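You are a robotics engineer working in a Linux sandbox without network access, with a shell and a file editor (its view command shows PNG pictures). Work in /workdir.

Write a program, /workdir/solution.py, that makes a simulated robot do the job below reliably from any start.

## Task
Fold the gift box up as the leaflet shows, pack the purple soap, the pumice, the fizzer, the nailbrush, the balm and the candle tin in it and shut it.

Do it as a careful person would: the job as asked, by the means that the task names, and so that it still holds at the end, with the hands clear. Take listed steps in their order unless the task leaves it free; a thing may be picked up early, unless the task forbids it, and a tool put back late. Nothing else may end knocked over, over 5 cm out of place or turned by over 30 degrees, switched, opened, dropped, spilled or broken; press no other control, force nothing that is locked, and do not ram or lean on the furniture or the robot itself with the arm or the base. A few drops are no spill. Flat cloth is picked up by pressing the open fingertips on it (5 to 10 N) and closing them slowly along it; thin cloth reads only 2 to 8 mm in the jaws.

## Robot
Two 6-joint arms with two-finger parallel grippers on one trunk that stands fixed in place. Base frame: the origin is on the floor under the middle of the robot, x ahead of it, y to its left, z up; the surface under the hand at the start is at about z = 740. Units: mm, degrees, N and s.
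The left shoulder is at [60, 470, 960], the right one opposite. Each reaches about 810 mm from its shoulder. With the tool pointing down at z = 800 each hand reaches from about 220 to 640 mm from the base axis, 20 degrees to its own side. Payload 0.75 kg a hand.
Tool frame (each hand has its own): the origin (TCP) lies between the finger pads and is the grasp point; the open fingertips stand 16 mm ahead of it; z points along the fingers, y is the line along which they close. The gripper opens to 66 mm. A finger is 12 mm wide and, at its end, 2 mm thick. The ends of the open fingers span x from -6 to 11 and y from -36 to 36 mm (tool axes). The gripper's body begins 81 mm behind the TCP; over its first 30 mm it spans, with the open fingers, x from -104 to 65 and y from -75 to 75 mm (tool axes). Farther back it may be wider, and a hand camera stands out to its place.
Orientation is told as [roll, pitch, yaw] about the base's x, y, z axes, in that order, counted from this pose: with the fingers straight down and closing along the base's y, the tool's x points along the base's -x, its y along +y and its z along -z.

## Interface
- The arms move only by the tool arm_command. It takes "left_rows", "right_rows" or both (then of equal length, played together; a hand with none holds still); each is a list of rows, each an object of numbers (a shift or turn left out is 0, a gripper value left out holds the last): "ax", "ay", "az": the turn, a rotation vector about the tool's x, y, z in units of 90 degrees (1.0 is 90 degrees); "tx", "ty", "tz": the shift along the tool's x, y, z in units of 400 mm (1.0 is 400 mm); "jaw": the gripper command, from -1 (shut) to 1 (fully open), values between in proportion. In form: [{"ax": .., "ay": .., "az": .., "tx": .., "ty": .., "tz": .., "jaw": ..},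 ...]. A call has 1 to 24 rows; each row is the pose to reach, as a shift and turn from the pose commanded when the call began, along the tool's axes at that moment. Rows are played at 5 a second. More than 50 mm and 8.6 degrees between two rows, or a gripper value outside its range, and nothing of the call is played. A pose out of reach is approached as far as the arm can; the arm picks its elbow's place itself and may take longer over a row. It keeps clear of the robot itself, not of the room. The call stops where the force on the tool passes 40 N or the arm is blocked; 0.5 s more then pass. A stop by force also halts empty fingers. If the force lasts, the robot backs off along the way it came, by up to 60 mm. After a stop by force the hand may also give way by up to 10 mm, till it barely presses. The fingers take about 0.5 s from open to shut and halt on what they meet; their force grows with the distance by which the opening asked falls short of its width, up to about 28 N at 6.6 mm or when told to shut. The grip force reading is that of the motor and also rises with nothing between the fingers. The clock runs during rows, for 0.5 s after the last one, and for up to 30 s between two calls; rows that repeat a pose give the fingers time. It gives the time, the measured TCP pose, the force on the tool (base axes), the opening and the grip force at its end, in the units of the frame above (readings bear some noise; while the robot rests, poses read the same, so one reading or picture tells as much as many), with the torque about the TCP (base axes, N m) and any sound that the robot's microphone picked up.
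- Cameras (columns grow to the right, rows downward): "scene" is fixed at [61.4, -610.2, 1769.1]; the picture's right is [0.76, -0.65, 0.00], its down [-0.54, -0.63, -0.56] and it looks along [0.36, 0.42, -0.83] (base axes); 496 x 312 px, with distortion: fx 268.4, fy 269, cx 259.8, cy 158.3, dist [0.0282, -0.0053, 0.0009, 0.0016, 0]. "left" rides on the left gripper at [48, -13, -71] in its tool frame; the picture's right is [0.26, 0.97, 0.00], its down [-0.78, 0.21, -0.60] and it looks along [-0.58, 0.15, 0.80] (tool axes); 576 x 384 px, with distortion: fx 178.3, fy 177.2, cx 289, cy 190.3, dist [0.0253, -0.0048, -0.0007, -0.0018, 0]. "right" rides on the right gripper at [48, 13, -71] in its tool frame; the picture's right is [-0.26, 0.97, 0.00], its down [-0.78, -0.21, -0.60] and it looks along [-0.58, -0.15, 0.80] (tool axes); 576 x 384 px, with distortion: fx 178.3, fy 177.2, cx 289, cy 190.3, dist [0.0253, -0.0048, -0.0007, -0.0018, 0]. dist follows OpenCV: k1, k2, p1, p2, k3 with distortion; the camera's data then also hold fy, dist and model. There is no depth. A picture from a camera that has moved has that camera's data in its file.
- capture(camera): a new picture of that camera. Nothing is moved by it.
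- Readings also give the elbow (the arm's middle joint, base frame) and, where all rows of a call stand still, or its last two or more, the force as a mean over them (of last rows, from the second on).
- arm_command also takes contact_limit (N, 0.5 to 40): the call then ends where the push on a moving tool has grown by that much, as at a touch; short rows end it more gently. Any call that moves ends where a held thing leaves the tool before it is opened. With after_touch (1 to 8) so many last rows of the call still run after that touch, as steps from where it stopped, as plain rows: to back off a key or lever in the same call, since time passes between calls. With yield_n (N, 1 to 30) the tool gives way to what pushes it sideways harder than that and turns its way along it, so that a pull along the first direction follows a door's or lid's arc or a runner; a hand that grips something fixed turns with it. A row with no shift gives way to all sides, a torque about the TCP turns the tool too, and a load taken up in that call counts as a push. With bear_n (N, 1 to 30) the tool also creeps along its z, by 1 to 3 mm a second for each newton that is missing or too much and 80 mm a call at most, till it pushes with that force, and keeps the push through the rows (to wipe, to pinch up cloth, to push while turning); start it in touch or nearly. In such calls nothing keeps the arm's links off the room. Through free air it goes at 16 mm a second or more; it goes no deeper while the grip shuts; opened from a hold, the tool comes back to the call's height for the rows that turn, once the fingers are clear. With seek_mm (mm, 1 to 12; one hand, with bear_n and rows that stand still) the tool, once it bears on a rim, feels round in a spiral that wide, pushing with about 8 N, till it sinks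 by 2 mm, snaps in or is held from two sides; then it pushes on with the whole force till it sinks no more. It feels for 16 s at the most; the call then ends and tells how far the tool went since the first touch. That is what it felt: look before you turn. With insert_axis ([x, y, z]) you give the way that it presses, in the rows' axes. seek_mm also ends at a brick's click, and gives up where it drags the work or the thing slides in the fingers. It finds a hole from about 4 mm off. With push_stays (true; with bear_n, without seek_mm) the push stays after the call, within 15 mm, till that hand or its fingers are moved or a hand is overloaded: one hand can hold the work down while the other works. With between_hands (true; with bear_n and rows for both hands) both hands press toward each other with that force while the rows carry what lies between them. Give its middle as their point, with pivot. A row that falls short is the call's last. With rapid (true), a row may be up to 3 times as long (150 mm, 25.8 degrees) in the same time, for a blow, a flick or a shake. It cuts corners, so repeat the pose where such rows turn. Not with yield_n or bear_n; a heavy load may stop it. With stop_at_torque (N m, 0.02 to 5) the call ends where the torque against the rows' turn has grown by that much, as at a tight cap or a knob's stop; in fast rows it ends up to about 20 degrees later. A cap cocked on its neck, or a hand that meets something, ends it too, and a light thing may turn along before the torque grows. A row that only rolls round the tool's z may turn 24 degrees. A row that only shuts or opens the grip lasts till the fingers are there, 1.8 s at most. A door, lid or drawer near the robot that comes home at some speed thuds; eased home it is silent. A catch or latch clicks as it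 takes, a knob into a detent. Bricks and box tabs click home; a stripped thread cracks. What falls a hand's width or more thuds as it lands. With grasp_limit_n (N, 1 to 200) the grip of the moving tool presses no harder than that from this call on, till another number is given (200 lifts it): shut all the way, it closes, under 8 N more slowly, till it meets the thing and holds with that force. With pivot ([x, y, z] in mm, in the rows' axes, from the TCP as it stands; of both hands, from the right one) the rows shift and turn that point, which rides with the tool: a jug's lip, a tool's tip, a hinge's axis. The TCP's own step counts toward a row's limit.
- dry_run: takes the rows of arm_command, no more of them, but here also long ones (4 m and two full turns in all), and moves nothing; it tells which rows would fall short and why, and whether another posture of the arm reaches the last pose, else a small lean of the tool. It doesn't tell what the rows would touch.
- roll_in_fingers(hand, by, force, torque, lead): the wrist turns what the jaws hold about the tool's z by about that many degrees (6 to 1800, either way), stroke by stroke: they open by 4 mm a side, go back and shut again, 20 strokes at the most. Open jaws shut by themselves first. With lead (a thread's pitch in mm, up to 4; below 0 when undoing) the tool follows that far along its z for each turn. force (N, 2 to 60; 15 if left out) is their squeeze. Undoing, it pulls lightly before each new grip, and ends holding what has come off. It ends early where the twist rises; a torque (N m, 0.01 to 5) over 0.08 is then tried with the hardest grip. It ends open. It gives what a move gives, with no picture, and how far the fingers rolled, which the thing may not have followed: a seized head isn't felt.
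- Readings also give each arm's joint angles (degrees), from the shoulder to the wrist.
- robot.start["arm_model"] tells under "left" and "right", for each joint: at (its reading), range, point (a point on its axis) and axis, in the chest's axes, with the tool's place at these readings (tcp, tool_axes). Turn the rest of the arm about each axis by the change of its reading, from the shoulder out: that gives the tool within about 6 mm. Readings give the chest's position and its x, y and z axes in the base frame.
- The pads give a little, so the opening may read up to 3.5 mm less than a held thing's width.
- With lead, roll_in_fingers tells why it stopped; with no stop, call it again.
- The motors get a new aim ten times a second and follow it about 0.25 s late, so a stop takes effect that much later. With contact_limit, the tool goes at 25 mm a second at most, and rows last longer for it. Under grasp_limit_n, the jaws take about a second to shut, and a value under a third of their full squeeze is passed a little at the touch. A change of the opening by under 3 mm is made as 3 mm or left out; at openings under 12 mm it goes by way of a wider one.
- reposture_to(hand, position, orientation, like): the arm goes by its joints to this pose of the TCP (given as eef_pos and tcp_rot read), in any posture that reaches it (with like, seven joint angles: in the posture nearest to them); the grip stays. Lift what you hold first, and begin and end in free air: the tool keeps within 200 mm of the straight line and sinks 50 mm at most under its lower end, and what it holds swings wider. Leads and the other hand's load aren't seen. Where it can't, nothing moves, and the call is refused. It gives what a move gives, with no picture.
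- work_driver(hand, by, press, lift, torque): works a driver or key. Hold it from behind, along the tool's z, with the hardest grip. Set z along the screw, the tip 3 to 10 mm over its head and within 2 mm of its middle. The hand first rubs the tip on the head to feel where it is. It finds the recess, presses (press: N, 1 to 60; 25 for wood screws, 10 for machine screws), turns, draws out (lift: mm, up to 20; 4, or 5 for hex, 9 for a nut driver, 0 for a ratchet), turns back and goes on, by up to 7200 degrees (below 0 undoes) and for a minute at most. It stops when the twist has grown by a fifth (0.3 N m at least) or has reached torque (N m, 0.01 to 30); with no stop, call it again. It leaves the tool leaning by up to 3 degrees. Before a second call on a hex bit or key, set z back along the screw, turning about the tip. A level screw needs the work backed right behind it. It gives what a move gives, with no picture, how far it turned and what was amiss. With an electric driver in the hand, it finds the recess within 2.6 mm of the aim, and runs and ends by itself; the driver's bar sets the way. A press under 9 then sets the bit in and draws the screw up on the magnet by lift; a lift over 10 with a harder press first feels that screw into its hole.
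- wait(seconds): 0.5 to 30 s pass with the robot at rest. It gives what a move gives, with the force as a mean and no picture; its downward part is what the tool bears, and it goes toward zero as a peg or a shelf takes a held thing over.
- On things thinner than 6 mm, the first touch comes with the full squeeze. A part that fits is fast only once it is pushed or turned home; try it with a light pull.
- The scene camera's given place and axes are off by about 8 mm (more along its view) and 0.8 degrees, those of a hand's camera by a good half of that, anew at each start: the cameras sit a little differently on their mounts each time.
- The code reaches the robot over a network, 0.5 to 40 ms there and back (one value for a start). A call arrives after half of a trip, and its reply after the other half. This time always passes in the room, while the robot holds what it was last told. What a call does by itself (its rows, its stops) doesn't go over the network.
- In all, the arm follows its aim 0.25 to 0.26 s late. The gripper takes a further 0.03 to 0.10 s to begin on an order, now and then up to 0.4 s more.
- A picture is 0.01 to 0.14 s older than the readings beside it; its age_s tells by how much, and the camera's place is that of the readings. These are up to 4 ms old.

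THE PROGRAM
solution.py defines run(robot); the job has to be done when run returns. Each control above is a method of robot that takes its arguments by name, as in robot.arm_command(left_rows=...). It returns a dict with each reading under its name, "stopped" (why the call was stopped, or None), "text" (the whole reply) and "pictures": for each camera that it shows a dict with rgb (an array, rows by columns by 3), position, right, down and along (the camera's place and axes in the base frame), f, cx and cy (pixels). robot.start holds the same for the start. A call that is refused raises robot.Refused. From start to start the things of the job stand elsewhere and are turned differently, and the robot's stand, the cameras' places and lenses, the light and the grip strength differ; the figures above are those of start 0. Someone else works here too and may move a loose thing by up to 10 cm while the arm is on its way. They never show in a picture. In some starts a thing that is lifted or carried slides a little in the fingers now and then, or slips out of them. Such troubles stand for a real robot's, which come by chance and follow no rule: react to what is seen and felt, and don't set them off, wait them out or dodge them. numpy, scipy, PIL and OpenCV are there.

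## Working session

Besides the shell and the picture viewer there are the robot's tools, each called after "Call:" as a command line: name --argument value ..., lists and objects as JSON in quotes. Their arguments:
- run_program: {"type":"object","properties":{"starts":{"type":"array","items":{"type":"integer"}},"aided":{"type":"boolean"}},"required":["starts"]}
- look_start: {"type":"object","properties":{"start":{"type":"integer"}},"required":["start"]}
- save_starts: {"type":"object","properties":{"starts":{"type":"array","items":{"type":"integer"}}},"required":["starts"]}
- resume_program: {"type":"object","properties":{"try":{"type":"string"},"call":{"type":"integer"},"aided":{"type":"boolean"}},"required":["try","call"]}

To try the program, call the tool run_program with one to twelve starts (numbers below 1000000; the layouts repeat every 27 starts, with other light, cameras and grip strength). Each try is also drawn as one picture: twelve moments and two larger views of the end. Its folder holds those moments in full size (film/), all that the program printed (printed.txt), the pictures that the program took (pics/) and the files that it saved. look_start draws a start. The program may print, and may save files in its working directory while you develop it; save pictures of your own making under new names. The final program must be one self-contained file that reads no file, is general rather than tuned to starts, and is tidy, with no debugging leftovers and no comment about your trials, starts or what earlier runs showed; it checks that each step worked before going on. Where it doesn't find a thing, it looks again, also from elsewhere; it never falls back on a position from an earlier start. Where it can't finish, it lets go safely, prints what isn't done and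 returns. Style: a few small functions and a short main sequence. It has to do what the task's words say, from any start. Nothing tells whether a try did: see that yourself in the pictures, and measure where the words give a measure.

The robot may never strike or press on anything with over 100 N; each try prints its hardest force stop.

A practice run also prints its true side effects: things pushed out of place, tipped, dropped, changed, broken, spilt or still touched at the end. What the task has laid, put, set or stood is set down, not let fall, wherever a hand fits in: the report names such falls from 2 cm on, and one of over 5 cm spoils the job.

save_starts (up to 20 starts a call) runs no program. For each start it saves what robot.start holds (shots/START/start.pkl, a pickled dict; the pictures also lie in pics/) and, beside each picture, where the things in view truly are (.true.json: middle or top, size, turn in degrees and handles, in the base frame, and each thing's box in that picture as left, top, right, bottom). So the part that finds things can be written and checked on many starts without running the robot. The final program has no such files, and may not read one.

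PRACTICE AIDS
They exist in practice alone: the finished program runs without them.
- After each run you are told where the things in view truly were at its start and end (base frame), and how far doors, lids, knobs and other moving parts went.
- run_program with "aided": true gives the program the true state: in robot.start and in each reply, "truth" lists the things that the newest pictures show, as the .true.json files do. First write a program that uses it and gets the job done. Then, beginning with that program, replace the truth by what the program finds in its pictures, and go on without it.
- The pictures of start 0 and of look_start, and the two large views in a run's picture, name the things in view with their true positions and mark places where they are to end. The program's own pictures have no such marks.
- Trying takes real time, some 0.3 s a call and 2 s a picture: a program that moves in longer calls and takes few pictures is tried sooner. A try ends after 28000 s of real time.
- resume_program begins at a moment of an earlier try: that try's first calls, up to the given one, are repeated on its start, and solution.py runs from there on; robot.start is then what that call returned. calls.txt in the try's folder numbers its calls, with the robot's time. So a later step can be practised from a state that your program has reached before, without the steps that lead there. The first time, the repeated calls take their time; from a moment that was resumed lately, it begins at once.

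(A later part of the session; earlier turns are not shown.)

View /workdir/v/b.png

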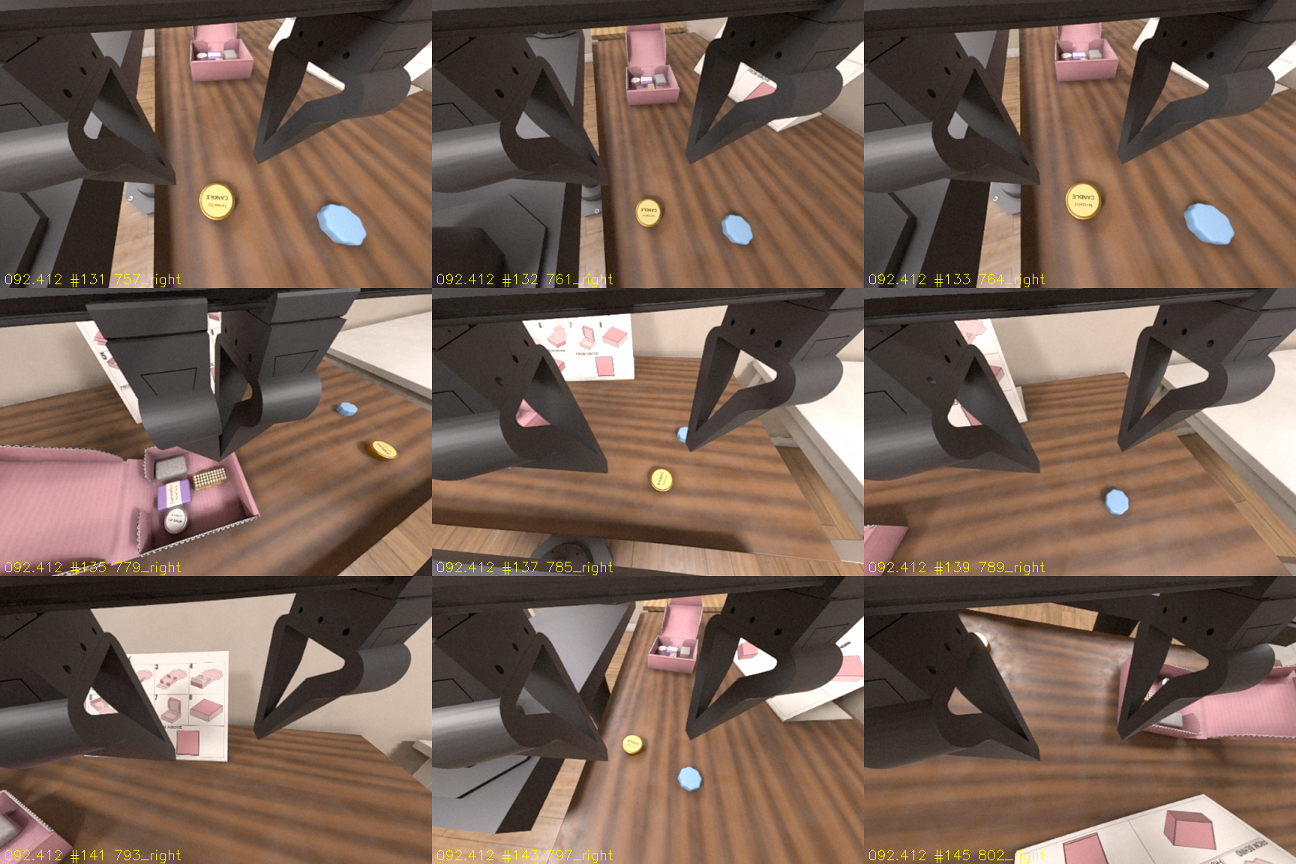

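View /workdir/v/a.png

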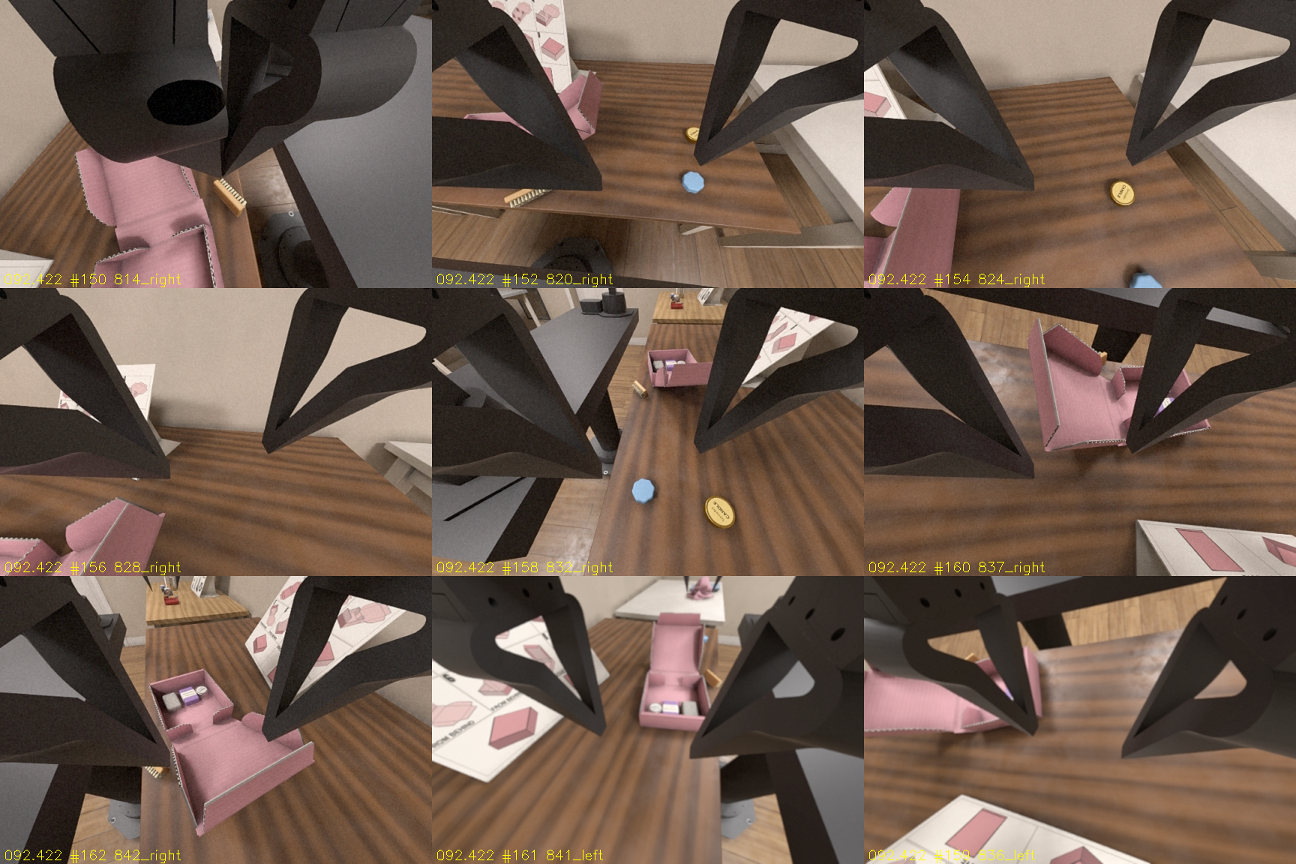

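```bash
cd /workdir; cat src/d_sight.py
```

```text
# ---------------------------------------------------------------- seeing

NAMES = list(PANELS)
HULLS = [ConvexHull(PANELS[name][3]).equations for name in NAMES]
HULLS = np.array([np.resize(hull, (max(map(len, HULLS)), 3)) for hull in HULLS])
FINGER_CORNERS = np.array([(8.4, 0.7, 16.2), (17.4, 21.6, -29.7), (-1.7, 0.3, 15.7), (-24.7, 6.5, -48.8)])
FINGER_HULL = np.array([*FINGER_CORNERS, (18, 5, -35), (22, 26, -35), (24, 27, -43), (18, 34, -56),
                        (18, 36, -70), (18, 5, -70), (-25, 6, -75)])


def lineage(name):
    return [name] + lineage(PANELS[name][0]) if name else []


def outline_points():
    """Points along the panels' outlines: the panel, the place, the way out of it, and whether the card is cut there."""
    rows = []
    for index, name in enumerate(NAMES):
        corners = np.array(PANELS[name][3], float)
        for a, b in zip(corners, np.roll(corners, 1, 0)):
            length, out = np.linalg.norm(b - a), unit(b - a)[::-1] * [1, -1]
            out *= np.sign(out @ (a - corners.mean(0)))
            for point in a + np.outer(np.arange(3, length - 2, 5), unit(b - a)):
                joined = (HULLS @ [*(point + out), 1] < 0).all(1)
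                rows.append([index, *point, 0, *out, 0, not np.delete(joined, index).any()])
    rows = np.array(rows)
    return rows[:, 0].astype(int), rows[:, 1:4], rows[:, 4:7], rows[:, 7] > 0


OUTLINE = outline_points()
CARRIES = np.array([[hinge in lineage(name) for hinge in NAMES[1:]] for name in NAMES])


def crossings(frames, eye, points):
    """How far from the eye toward each point the first card lies, as a share of the way; infinite if there is none."""
    start = np.einsum("nji,nj->ni", frames[:, :3, :3], eye - frames[:, :3, 3])[:, None]
    ways = (points - eye) @ frames[:, :3, :3]
    share = (CARD / 2 - start[..., 2]) / (ways[..., 2] + 1e-9)
    spots = start + share[..., None] * ways
    spots[..., 2] = 1
    return np.where((spots @ HULLS.transpose(0, 2, 1) < 0).all(2) & (share > 0), share, np.inf).min(0)


def sample(image, pixels):
    maps = np.float32(pixels).reshape(len(pixels), -1, 2)
    return cv2.remap(image, maps, None, cv2.INTER_LINEAR, borderMode=cv2.BORDER_REPLICATE).reshape(*pixels.shape[:-1], *image.shape[2:])


def hue_of(rgb):
    return np.log((rgb[..., ::2] + 4) / (rgb[..., 1:2] + 4))


class Picture:
    """A hand camera's picture, with the joint angles that belong to it."""

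    def __init__(self, rig, side):
        self.shot = rig.robot.capture(camera=side)["pictures"][side]
        self.arm = arm = rig.arms[side]
        self.q, self.width = ik(side, camera_pose(self.shot) @ inv(arm.seat)), arm.width
        self.rgb = cv2.GaussianBlur(np.float32(self.shot["rgb"]), (0, 0), 0.7)
        red, green, blue = cv2.split(self.rgb)
        self.pink = np.clip((red + blue - 2 * green) / (green + 60), -0.05, 0.5)
        self.linear_pink = (red + blue - 2 * green) / 200
        self.dark = -np.minimum(red, 130) / 200
        self.clear = np.pad(np.ones(np.subtract(red.shape, 6), np.float32), 3)
        for points in (*self.fingers(FINGER_HULL), tf(arm.now(), arm.load)):
            self.blank_out(points, 9)
        other = rig.arms[OTHER[side]]
        hand, elbow = tf(other.now(), hand_points(other.width)), chain(other.side, other.q)[1][2]
        forearm = np.concatenate([end + solid(-30, 30, -30, 30, -30, 30) for end in (elbow, tf(other.now(), (0, 0, -HAND)))])
        for points in (*np.split(hand, [len(GRIPPER_BODY), len(GRIPPER_BODY) + len(FINGER)]), forearm):
            self.blank_out(points, 13)

    def camera(self):
        return self.arm.true_pose(self.q) @ self.arm.mount @ self.arm.seat

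    def fingers(self, points):
        return [tf(self.arm.true_pose(self.q), (points + [0, self.width / 2, 0]) * [1, s, 1]) for s in (1, -1)]

    def project(self, points):
        """Pixels; whatever is far outside the view or behind it comes to lie just outside the picture."""
        local, shot = tf(inv(self.camera()), points), self.shot
        x, y = np.moveaxis(local[..., :2], -1, 0) / np.maximum(local[..., 2], np.hypot(local[..., 0], local[..., 1]) / 2.4)
        (k1, k2, p1, p2, _), r = shot["dist"], x * x + y * y
        gain = 1 + k1 * r + k2 * r * r
        return np.stack([shot["cx"] + shot["f"] * (x * gain + 2 * p1 * x * y + p2 * (r + 2 * x * x)),
                         shot["cy"] + shot["fy"] * (y * gain + 2 * p2 * x * y + p1 * (r + 2 * y * y))], -1)

    def blank_out(self, points, margin):
        ahead = points[tf(inv(self.camera()), points)[:, 2] > 5]
        if len(ahead) > 2:
            hull = cv2.convexHull(np.int32(self.project(ahead)))
            cv2.fillConvexPoly(self.clear, hull, 0)
            cv2.polylines(self.clear, [hull], True, 0, margin)

    def plan(self, image, grid):
        """An image's values at points of the room, and whether they show."""
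        pixels = self.project(grid)
        return sample(image, pixels), sample(self.clear, pixels)

    def likeness(self, hues, tolerance):
        """1 where the picture is not dark and has one of these hues; hues count from that of the card."""
        rgb = cv2.GaussianBlur(self.rgb, (0, 0), 0.8)
        away = np.linalg.norm((hue_of(rgb) - self.arm.card_hue)[:, :, None] - hues, axis=3).min(2)
        return np.float32(np.clip((tolerance - away) / 0.04 + 0.5, 0, 1) * (rgb.max(2) > 30))

    def box_edges(self, box):
        """Where pink should end: points, the way along the edge, a step off the pink, weights, and the panels."""
        index, flat, out, cut = OUTLINE
        frames, eye = np.array([box.panel(name) for name in NAMES]), self.camera()[:3, 3]
        R = frames[index, :3, :3]
        middle, out = np.einsum("nij,nj->ni", R, flat + [0, 0, CARD / 2]) + frames[index, :3, 3], np.einsum("nij,nj->ni", R, out)
        keep = (sample(self.clear, self.project(middle)) > 0.9) & (middle[:, 0] > 200)
        index, cut, middle, out, normal = index[keep], cut[keep], middle[keep], out[keep], R[keep, :, 2]
        sight, tangent = unit(eye - middle), np.cross(normal, out)
        facing, banded = (sight * normal).sum(1), (sight * out).sum(1)
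        face = normal * np.sign(facing)[:, None] * CARD / 2
        off = unit(np.cross(tangent, sight))
        off *= np.sign((off * out).sum(1))[:, None]
        distance = np.linalg.norm(eye - middle, axis=1)
        probes = np.concatenate([middle + face, middle - face, middle + 0.7 * off, middle + 5 * off])
        near, far, beside, behind = np.split(crossings(frames, eye, probes), 4)
        seen, alone = near > 1 - 2 / distance, np.isinf(beside) & np.isinf(behind)
        band = cut & seen & ~alone & (behind > 1 + 6 / distance) & (banded * CARD * self.shot["f"] > 1.2 * distance)
        first, second = seen & (abs(facing) > 0.15) & (alone | band), band & (far > 1 - 6 / distance)
        weight = np.where(cut, 1, 0.4) * np.clip(self.shot["f"] / distance * np.sqrt(1 - (sight * tangent).sum(1) ** 2), 0, 1)
        return [np.concatenate([a[first], b[second]]) for a, b in (
            (middle + face, middle - face), (tangent, tangent), (off, -off), (weight, weight), (index, index))]

    def finger_edges(self):
        """Where the dark fingers should end, in the same form."""
        rows = []
        for a, b, c, d in self.fingers(FINGER_CORNERS):
            for start, end, inside, count in ((a, b, d, 12), (c, d, b, 14), (a, c, d, 3)):
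                tangent = unit(end - start)
                off = start - inside - tangent * (tangent @ (start - inside))
                rows += [(start + (end - start) * f, tangent, unit(off), 1, -1) for f in np.linspace(0.15, 0.75, count)]
        return [np.array(column) for column in zip(*rows)]


def step_in(image, pixels, normals, reach):
    """How far along each normal the picture drops most steeply, and by how much."""
    steps = np.arange(-reach - 1.5, reach + 1.6, 0.5)
    profile = sample(image, pixels[:, None] + normals[:, None] * steps[:, None])
    drop, steps = profile[:, :-4] - profile[:, 4:], steps[2:-2]
    best = (drop * (1 - 0.4 * (steps / reach) ** 2))[:, 1:-1].argmax(1) + 1
    a, b, c = (drop[np.arange(len(best)), best + k] for k in (-1, 0, 1))
    return steps[best] + np.clip(0.25 * (a - c) / np.minimum(a - 2 * b + c, -1e-6), -0.5, 0.5), b


# One guess at the state: its covariance, how well it has explained the pictures so far, and how well the last one.
Rival = namedtuple("Rival", "x cover tally good baffled", defaults=(0, False, False))


class Belief:
    """A Kalman filter over all that pictures tell: each arm's errors, the box's place and its creases.

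    An arm has 24 numbers: joint offsets, their change with weight, their scatter from posture to posture, the camera's seat.
    """

    ARM, PLACE, ANGLES = {"left": 0, "right": 24}, 48, 51
    ARM_DOUBT = np.array([1.5, 1, 1, 2.5, 1.5, 2.5, 0.01, 0.1, 0.2, 0.4, 0.5, 0.01,
                          0.12, 0.1, 0.15, 0.3, 0.25, 0.3, 4, 3, 4.5, 0.45, 0.45, 0.45])

    def __init__(self, rig, box):
        self.rig, self.box = rig, box
        self.x = np.zeros(self.ANGLES + len(NAMES) - 1)
        self.cover = np.diag(np.r_[self.ARM_DOUBT, self.ARM_DOUBT, 25, 25, 5, np.full(len(NAMES) - 1, 0.1)] ** 2)
        self.rivals, self.random = [Rival(self.x, self.cover)], np.random.default_rng(0)

    def apply(self, x):
        self.x = x
        for side, arm in self.rig.arms.items():
            offset, flex, scatter, mount = x[self.ARM[side]:][:24].reshape(4, 6)
            arm.offset, arm.flex = offset + scatter, FLEX + flex
            arm.mount = twist(np.r_[mount[:3] + arm.seat[:3, 3], mount[3:]]) @ pose(p=-arm.seat[:3, 3])
        self.box.place = on_table(*x[self.PLACE:self.ANGLES])
        self.box.angle.update(zip(NAMES[1:], x[self.ANGLES:]))

    def loosen(self, drift, creases, guesses=({},)):
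        """Take over what the box is now thought to be like, with fresh doubt about its place and about these creases."""
        angles = [creases.get(name, 0.4 * (abs(self.box.angle[name]) > 5)) for name in NAMES[1:]]
        cover = self.cover + np.diag(np.r_[np.zeros(self.PLACE), drift, drift, 0.3 * drift, angles] ** 2)
        common = np.r_[self.x[:self.PLACE], self.box.place[:2, 3], self.box.yaw()]
        self.rivals = [Rival(np.r_[common, [guess.get(name, self.box.angle[name]) for name in NAMES[1:]]], cover) for guess in guesses]
        self.x, self.cover = self.rivals[0].x, cover

    def is_sure(self, creases):
        """Whether the place and these creases are known well, with no close rival that says otherwise."""
        doubt, index = np.sqrt(np.diag(self.cover)), [self.ANGLES + NAMES.index(name) - 1 for name in creases]
        dissent = np.max([abs(rival.x - self.x) for rival in self.rivals if rival.tally > self.rivals[0].tally - 12], 0)
        return doubt[self.PLACE:self.ANGLES].max() < 5 and (doubt[index] < 2).all() and (dissent[index] < 10).all()

    def linearise(self, picture, points, tangent, off, weight, panel):
        """The edges' pixels and normals, and how the pixels move with each number of the state."""
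        def turn(point, axis):
            return np.radians(np.concatenate([np.cross(point, axis), axis], -1))

        arm, eye, screws = picture.arm, picture.camera()[:3, 3], np.zeros((len(self.x), 6))
        tool, pivots, axes = chain(arm.side, picture.q + arm.offset)
        joints, first, tool_axes = turn(pivots, axes), self.ARM[arm.side], tool[:3, :3].T
        screws[first:first + 24] = -np.concatenate([joints, joints * gravity(arm.side, picture.q)[:, None], joints,
                                                    np.c_[tool_axes, np.zeros((3, 3))], turn(eye, tool_axes)])
        creases = np.array([self.box.crease(name) for name in NAMES[1:]])
        screws[self.PLACE:] = [*np.eye(6)[:2], turn(self.box.place[:3, 3], [0, 0, 1]), *turn(creases[:, :3, 3], -creases[:, :3, 1])]
        moves = np.c_[np.ones((len(points), self.ANGLES)), CARRIES[panel]]
        moves[panel < 0] = np.isin(np.arange(len(self.x)), first + np.arange(18, 24))
        pixels, *shifted = picture.project(points + np.r_[[ZERO], 0.1 * np.eye(3)][:, None])
        slope = np.moveaxis(shifted - pixels, 0, 2) * 10
        normals = unit(np.einsum("nij,nj->ni", slope, tangent))[:, ::-1] * [1, -1]
        normals *= np.sign(np.einsum("ni,nij,nj->n", normals, slope, off))[:, None]
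        return pixels, normals, np.concatenate([slope, np.cross(points[:, None], slope)], 2) @ screws.T * moves[:, None]

    def scatter(self, picture, image, edges):
        """Try many states out of what is thought possible, ever closer round the best, and go to the best of all."""
        pixels, normals, slope = self.linearise(picture, *edges)
        root, best = np.linalg.cholesky(self.cover), np.zeros((1, len(self.x)))
        for spread, gap in ((1.3, 14), (0.5, 8), (0.25, 4), (0.1, 2)):
            tried = np.r_[best, np.resize(best, (600, len(self.x))) + spread * self.random.normal(size=(600, len(self.x))) @ root.T]
            moved = pixels + (tried @ slope.reshape(-1, len(self.x)).T).reshape(len(tried), -1, 2)
            contrast = np.clip(sample(image, moved - gap * normals) - sample(image, moved + gap * normals), -0.25, 0.25)
            best = tried[np.argsort(-contrast @ edges[3])[:12]]
        self.apply(self.x + best[0])

    def settle(self, picture, images, find_edges, prior):
        """Draw the model's edges onto those in the picture; gives the length found and missed, and the new precision."""
        base = np.linalg.inv(self.cover)
        for reach in (9, 5, 3, 3):
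            edges = find_edges()
            if len(edges[0]) < 8:
                return 0, 1, base
            pixels, normals, slope = self.linearise(picture, *edges)
            shift, drop = step_in(images[reach < 4], pixels, normals, reach)
            J, change = np.einsum("ni,nik->nk", normals, slope), np.zeros(len(self.x))
            for scale in (0.8, 0.5, 0.35):
                miss = shift - J @ change
                weight = edges[3] * (drop > 0.07) / (1 + (miss / (scale * reach)) ** 2) ** 2 / (1 + reach / 6) ** 2
                precision = base + J.T @ (J * weight[:, None])
                change = np.linalg.solve(precision, J.T @ (weight * shift) - base @ (self.x - prior))
            self.apply(self.x + change)
        near = np.clip(1.6 * picture.shot["f"] / np.linalg.norm(edges[0] - picture.camera()[:3, 3], axis=1), 1.2, 3)
        shown = [(drop > 0.07) & (abs(shift - J @ change) < near) for shift, drop in (step_in(image, pixels, normals, 3) for image in images)]
        found = edges[3] @ np.any(shown, 0)
        return found, edges[3].sum() - found, precision

    def update(self, rival, picture, fingers, start):
        """What a picture makes of a rival; the search for the box sets out from `start`."""
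        images = [picture.dark] * 2 if fingers else [picture.pink, picture.linear_pink]
        find_edges = picture.finger_edges if fingers else lambda: picture.box_edges(self.box)
        prior, self.cover, results = rival.x.copy(), rival.cover.copy(), []
        scatter = self.ARM[picture.arm.side] + np.arange(12, 18)
        prior[scatter] = self.cover[scatter] = self.cover[:, scatter] = 0
        self.cover[scatter, scatter] = self.ARM_DOUBT[12:18] ** 2
        for search in (False, True):
            self.apply(np.r_[start[:self.ANGLES], prior[self.ANGLES:]])
            edges = find_edges()
            if search and len(edges[0]) > 8:
                self.scatter(picture, images[0], edges)
            found, missed, precision = self.settle(picture, images, find_edges, prior)
            surprise = (self.x - prior) @ np.linalg.solve(self.cover, self.x - prior)
            good = found > max(15, 2 * missed)
            state = (self.x, np.linalg.inv((precision + precision.T) / 2)) if good else (prior, self.cover)
            results.append(Rival(*state, rival.tally + found - missed - surprise / 2, good, missed > max(30, found)))
            self.last = getattr(self, "last", []) + [(round(results[-1].tally), round(found), round(missed))]
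            if missed < 0.1 * found:
                break
        return max(results, key=lambda r: r.tally)

    def fit(self, picture, fingers=False):
        """Take a picture in and go by the rival that is best so far; tells whether the box showed as modelled."""
        start = self.x
        for _ in range(min(2, len(self.rivals))):
            self.last = []
            results = sorted((self.update(rival, picture, fingers, start) for rival in self.rivals), key=lambda r: -r.tally)
            start = results[0].x
        if results[0].good:
            self.rivals = [rival for rival in results if rival.tally > results[0].tally - 60]
        self.apply(self.rivals[0].x)
        self.cover, self.baffled = self.rivals[0].cover, results[0].baffled
        return results[0].good


def block(length, width, middle=0):
    return np.array([(middle + x * length / 2, y * width / 2, 0) for x, y in ((1, 1), (1, -1), (-1, -1), (-1, 1))])


def disc(width):
    return np.array([rz(a)[:, 0] * width / 2 for a in range(0, 360, 15)])


# A thing to pack: its outline and height; the patches that have about its hue, and how far down its sides that goes.
Item = namedtuple("Item", "outline height patches hue tolerance depth")
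ITEMS = {
    "pumice": Item(block(66, 42), 21, [block(65, 41)], (-0.27, -0.10), 0.11, 15),
    "purple soap": Item(block(62, 44), 20, [block(17, 44, -22.5), block(17, 44, 22.5)], (-0.08, 0.32), 0.21, 13),
    "balm": Item(disc(40), 19, [disc(40)], (-0.27, -0.10), 0.11, 3),
    "nailbrush": Item(block(72, 30), 23, [block(66, 26)], (-0.22, -0.28), 0.11, 7),
    "candle tin": Item(disc(50), 19, [disc(49)], (-0.15, -0.59), 0.13, 3),
    "fizzer": Item(disc(44), 19, [disc(45)], (-0.57, 0.15), 0.19, 13),
}
TUMBLED = {"nailbrush": [Item(block(72, 30), 26, [block(72, 27)], [(-0.22, -0.28), (-0.14, -0.43), (-0.02, -0.55)], 0.09, 20)]}
WOOD = (0.01, -0.34)


def is_round(item):
    return len(item.outline) > 4


def grid(low, high, cell, height=0):
    axes = np.arange(low[0], high[0], float(cell)), np.arange(low[1], high[1], float(cell)), [TABLE + height]
    return np.stack(np.meshgrid(*axes, indexing="ij"), -1)[:, :, 0]


def stencil(shapes, cell, reach):
    """Convex shapes drawn round the middle of a square of a plan's cells."""
    half = int(reach / cell)
    image = np.zeros((2 * half + 1, 2 * half + 1), np.float32)
    for points in shapes:
        cv2.fillConvexPoly(image, cv2.convexHull(np.int32(16 * (half + points[:, 1::-1] / cell))), 1, shift=4)
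    return image


def best_match(plan, points, stencils):
    """The best score of the stencils, given by their turn, anywhere on a plan, and that place."""
    best = []
    for yaw, image in stencils.items():
        fits = cv2.filter2D(np.float32(plan), -1, image, borderType=cv2.BORDER_CONSTANT)
        best.append((fits.max(), on_table(*points[np.unravel_index(fits.argmax(), fits.shape)][:2], yaw)))
    return max(best, key=lambda b: b[0])


def find_box(pictures, box):
    """The place of the box, folded as it is, on a plan of all the pink seen."""
    points, plan = grid((-100, -700), (1000, 700), 5), 0
    for picture in pictures:
        pink, clear = picture.plan(picture.pink, points)
        plan = plan + clear * np.clip((pink - np.percentile(pink[clear > 0.9], 10) - 0.2) * 10, -1, 1)
    shapes = box.altered(place=np.eye(4)).corners()
    return best_match(np.clip(plan, -1, 1), points, {
        yaw: stencil([shape @ rz(-yaw) for shape in shapes], 5, 400) for yaw in range(0, 360, 4)})[1]


def find_item(picture, item, table):
    """How well a thing shows in a picture, up to 1, and its place."""
    image, eye = picture.likeness(item.hue, item.tolerance), picture.camera()[:3, 3]
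    yaws, slant = range(0, 180, 15), ZERO
    points = grid((190, -620), (830, 620), 4, item.height)
    for cell in (4, 1):
        stencils = {}
        for yaw in [0] if is_round(item) else yaws:
            tops = [patch @ rz(-yaw) for patch in item.patches]
            inside = stencil([np.r_[top, top + item.depth * slant] for top in tops], cell, 64)
            ring = cv2.dilate(inside, np.ones((3, 3)), iterations=int(8 / cell)) - inside
            stencils[yaw] = inside / inside.sum() - 1.6 * ring / ring.sum()
        like, clear = picture.plan(image, points)
        clear *= (np.linalg.norm(points - eye, axis=2) < 1.7 * (eye - points)[..., 2]) & (table.gap(points) > 0)
        score, place = best_match(like * clear + 0.3 * (1 - clear), points, stencils)
        centre, yaw = place[:3, 3] + [0, 0, item.height], heading(place[:3, 0])
        points, yaws = grid(centre - 70, centre + 70, 1, item.height), yaw + np.arange(-21, 22, 3)
        slant = (eye - centre) / (eye - centre)[2]
    return score, place


class Table:
    """A map of where the table is bare, and of how far each spot is from the leaflet: the large thing behind the box."""

    CELL, CORNER = 8, (150, -620)

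    def __init__(self, pictures, box):
        points, bare, seen = grid(self.CORNER, (850, 620), self.CELL), 0, 0
        for picture in pictures:
            wood, clear = picture.plan(picture.likeness(WOOD, 0.15), points)
            bare, seen = bare + wood * clear, seen + clear
        self.bare = np.float32(bare > 0.3 * seen)
        covered = np.uint8((self.bare == 0) & (points[..., 0] > 540) & (abs(points[..., 1]) < 480))
        for shape in box.corners():
            cv2.fillConvexPoly(covered, np.int32(self.cells(shape) + 0.5), 0)
        leaflet = cv2.morphologyEx(covered, cv2.MORPH_OPEN, np.ones((13, 13)))
        self.gaps = np.minimum(cv2.distanceTransform(1 - leaflet, cv2.DIST_L2, 5) * self.CELL, 120)

    def cells(self, points):
        return (points[..., :2] - self.CORNER)[..., ::-1] / self.CELL

    def is_bare(self, point):
        return sample(self.bare, self.cells(point[None]))[0] > 0.5

    def gap(self, points):
        """How near points come to the leaflet, which leans back."""
        return sample(self.gaps, self.cells(points - (points[..., 2:] - TABLE) * [0.3, 0, 0]))
```

```bash
cd /workdir; cat src/e_look.py; cat see.py
```

```text
# ---------------------------------------------------------------- looking

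# A view: the spot looked at (its y toward the hand's own side), the hand's tilt, swing and roll, and its distance.
WIDE_VIEWS = [((400, 250), 0, 0, 55, 230), ((260, 400), 0, 0, 0, 230), ((450, 420), 0, 0, -5, 230),
              ((620, 300), 25, 0, 10, 245), ((350, 520), 0, 0, 120, 230), ((620, 200), 25, 0, 165, 230)]
LOW_VIEWS = [((300, 130), 0, 0, -35, 150), ((400, 70), 25, -20, 60, 230), ((420, 170), 25, 50, 10, 170), ((400, 170), 10, 0, 130, 170)]


def viewing(side, spot, tilt, swing, roll, distance):
    s = -SIGN[side]
    point = np.array([spot[0], spot[1] * s, TABLE])
    R = rz(heading(point - shoulder(side)) + swing * s) @ ry(-tilt) @ DOWN @ rz(roll * s)
    return pose(R, point - distance * R[:, 2])


class Job:
    """The robot, and all that it knows of the box and the things."""

    def __init__(self, robot):
        self.rig, self.box = Rig(robot), Box(on_table(0, 0, 0))
        self.belief = Belief(self.rig, self.box)
        self.items, self.halves, self.laid = {}, {}, set()
        self.creases, self.guesses, self.wary = [], [{}], True

    def pictures(self, views):
        """Take both hands from view to view, for as long as pictures are wanted."""
        for view in views:
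            self.rig.travel(jaw=dict.fromkeys(SIGN, OPEN), **{side: viewing(side, *view) for side in SIGN})
            self.rig.wait(0.5)
            for side in SIGN:
                yield Picture(self.rig, side)

    def look_about(self, views):
        """Pictures from where the hands have worked, then from these views and, if the box is low, from above it."""
        low = LOW_VIEWS if self.rig.ceiling < 130 else []
        yield from [Picture(self.rig, side) for side, arm in self.rig.arms.items() if abs(arm.aim[:3] - PARKED).max() > 1]
        yield from self.pictures(low[:1] + views + low[1:])

    def survey(self):
        """Learn how the cameras sit from the hands' own fingers; then find the box, the leaflet and the things."""
        for picture in self.pictures(WIDE_VIEWS[2:0:-1]):
            self.belief.fit(picture, fingers=True)
        pictures = list(self.pictures(WIDE_VIEWS[1:] + WIDE_VIEWS[:1] + LOW_VIEWS))
        self.locate_box(pictures[::-1], [])
        card = tf(self.box.place, solid(-75, 75, -180, 340, CARD, CARD))
        for arm in self.rig.arms.values():
            plans = [picture.plan(picture.rgb, card) for picture in pictures if picture.arm is arm]
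            arm.card_hue = np.median(np.concatenate([hue_of(rgb[clear > 0.9]) for rgb, clear in plans]), 0)
        self.rig.table = Table(pictures, self.box)
        for name in ITEMS:
            self.spot(name, pictures)

    def locate_box(self, pictures, places):
        """Look for the box round these places, and then wherever the pink card lies."""
        before = self.box.place
        for place in places + [find_box(pictures, self.box)]:
            self.box.place = place
            self.belief.loosen(25, {}, self.guesses)
            if sum(self.belief.fit(picture) for picture in pictures) > 1:
                return
        self.box.place = before
        raise Trouble("the box is not to be seen")

    def expect(self, creases, *outcomes):
        """Note which creases the next moves work on, and how they may come out besides as they are."""
        self.creases, self.guesses = creases, [{}] + [dict(zip(creases, angles)) for angles in outcomes]

    def know(self, angles):
        """Note creases whose angles are known from what the fingers felt."""
        self.box.angle.update(angles)
        self.expect([])

    def check(self, side):
        """Look once more from close by; a box that is not where it was calls for a new plan."""
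        self.belief.loosen(4, dict.fromkeys(self.creases[:1], 2))
        self.belief.fit(Picture(self.rig, side))
        if self.belief.baffled and self.wary:
            self.wary = False
            raise Trouble("the box does not lie as it did")

    def review(self):
        """Look at the box after work on it until all is sure: from where the hands are, then from elsewhere."""
        self.rig.rise()
        bent = {name: 2 for name in NAMES if abs(self.box.angle[name]) > 5}
        self.belief.loosen(14, {**bent, **dict.fromkeys(self.creases, 9)}, self.guesses)
        pictures, seen = [], False
        for picture in self.look_about(WIDE_VIEWS[:2]):
            pictures.append(picture)
            seen |= self.belief.fit(picture)
            if seen and self.belief.is_sure(self.creases[:1]):
                break
        if not seen:
            self.guesses.append({"back": 0, "lid": 0})
            self.locate_box(pictures[::-1], [self.box.place])
        self.rig.ceiling = max(110, max(corners[:, 2].max() for corners in self.box.corners()) - TABLE + 40)
        self.expect([])

    def spot(self, name, pictures, least=0.55):
        """Note where a thing shows best, looking no further once it shows clearly; tells whether it shows."""
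        others, best = [place[:2, 3] for other, place in self.items.items() if other != name], least
        for picture in pictures:
            for item in [ITEMS[name], *TUMBLED.get(name, [])]:
                score, place = find_item(picture, item, self.rig.table)
                note("spot", name, score, place)
                if score > best and all(np.linalg.norm(place[:2, 3] - other) > 20 for other in others):
                    best, self.items[name] = score, place
            if best > 0.76:
                break
        return best > least

    def seek(self, name):
        self.items.pop(name, None)
        self.rig.rise()
        if not self.spot(name, self.look_about(WIDE_VIEWS[1:] + WIDE_VIEWS[:1])):
            raise Trouble("the %s is not to be seen" % name)
"""offline perception harness"""
exec(open('/workdir/dev.py').read())
from lib_dev import sheet,start
from vw import files_of
class Rep:
    def __init__(s): s.start=start(0)
    def capture(s,camera): return dict(pictures={camera:s.shot})
class Run:
    def __init__(s,run):
        s.run=run.replace('.','_start');s.L=pickle.load(open('/workdir/runs/%s/log.pkl'%s.run,'rb'));s.S=pickle.load(open('/workdir/runs/%s/states.pkl'%s.run,'rb'));s.F=files_of(s.run);s.r=Rep();s.job=Job(s.r)
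    def at(s,i,state=None):
        e=s.L['shots'][i];restore(s.job,e['state'],s.S['table']);s.r.shot=dict(e['shot'],rgb=cv2.imread(s.F[i])[...,::-1].copy());p=Picture(s.job.rig,e['cam'])
        if state: restore(s.job,state)
        s.job.belief.apply(s.job.belief.x) if False else None
        return p
def draw(p,box=None,text='',pts=()):
    im=p.shot['rgb'].copy();im[p.clear<.5]=im[p.clear<.5]//2+np.uint8([0,30,0])
    if box:
        E=p.box_edges(box)
        for q in p.project(E[0]) if len(E[0]) else []: cv2.circle(im,tuple(np.int32(q+.5)),1,(0,255,255),-1)
    for P in pts: cv2.polylines(im,[np.int32(p.project(P))],True,(255,255,0),1)
    im=cv2.rotate(im,cv2.ROTATE_180);cv2.putText(im,text,(5,375),0,.6,(255,255,0),1);return im
```

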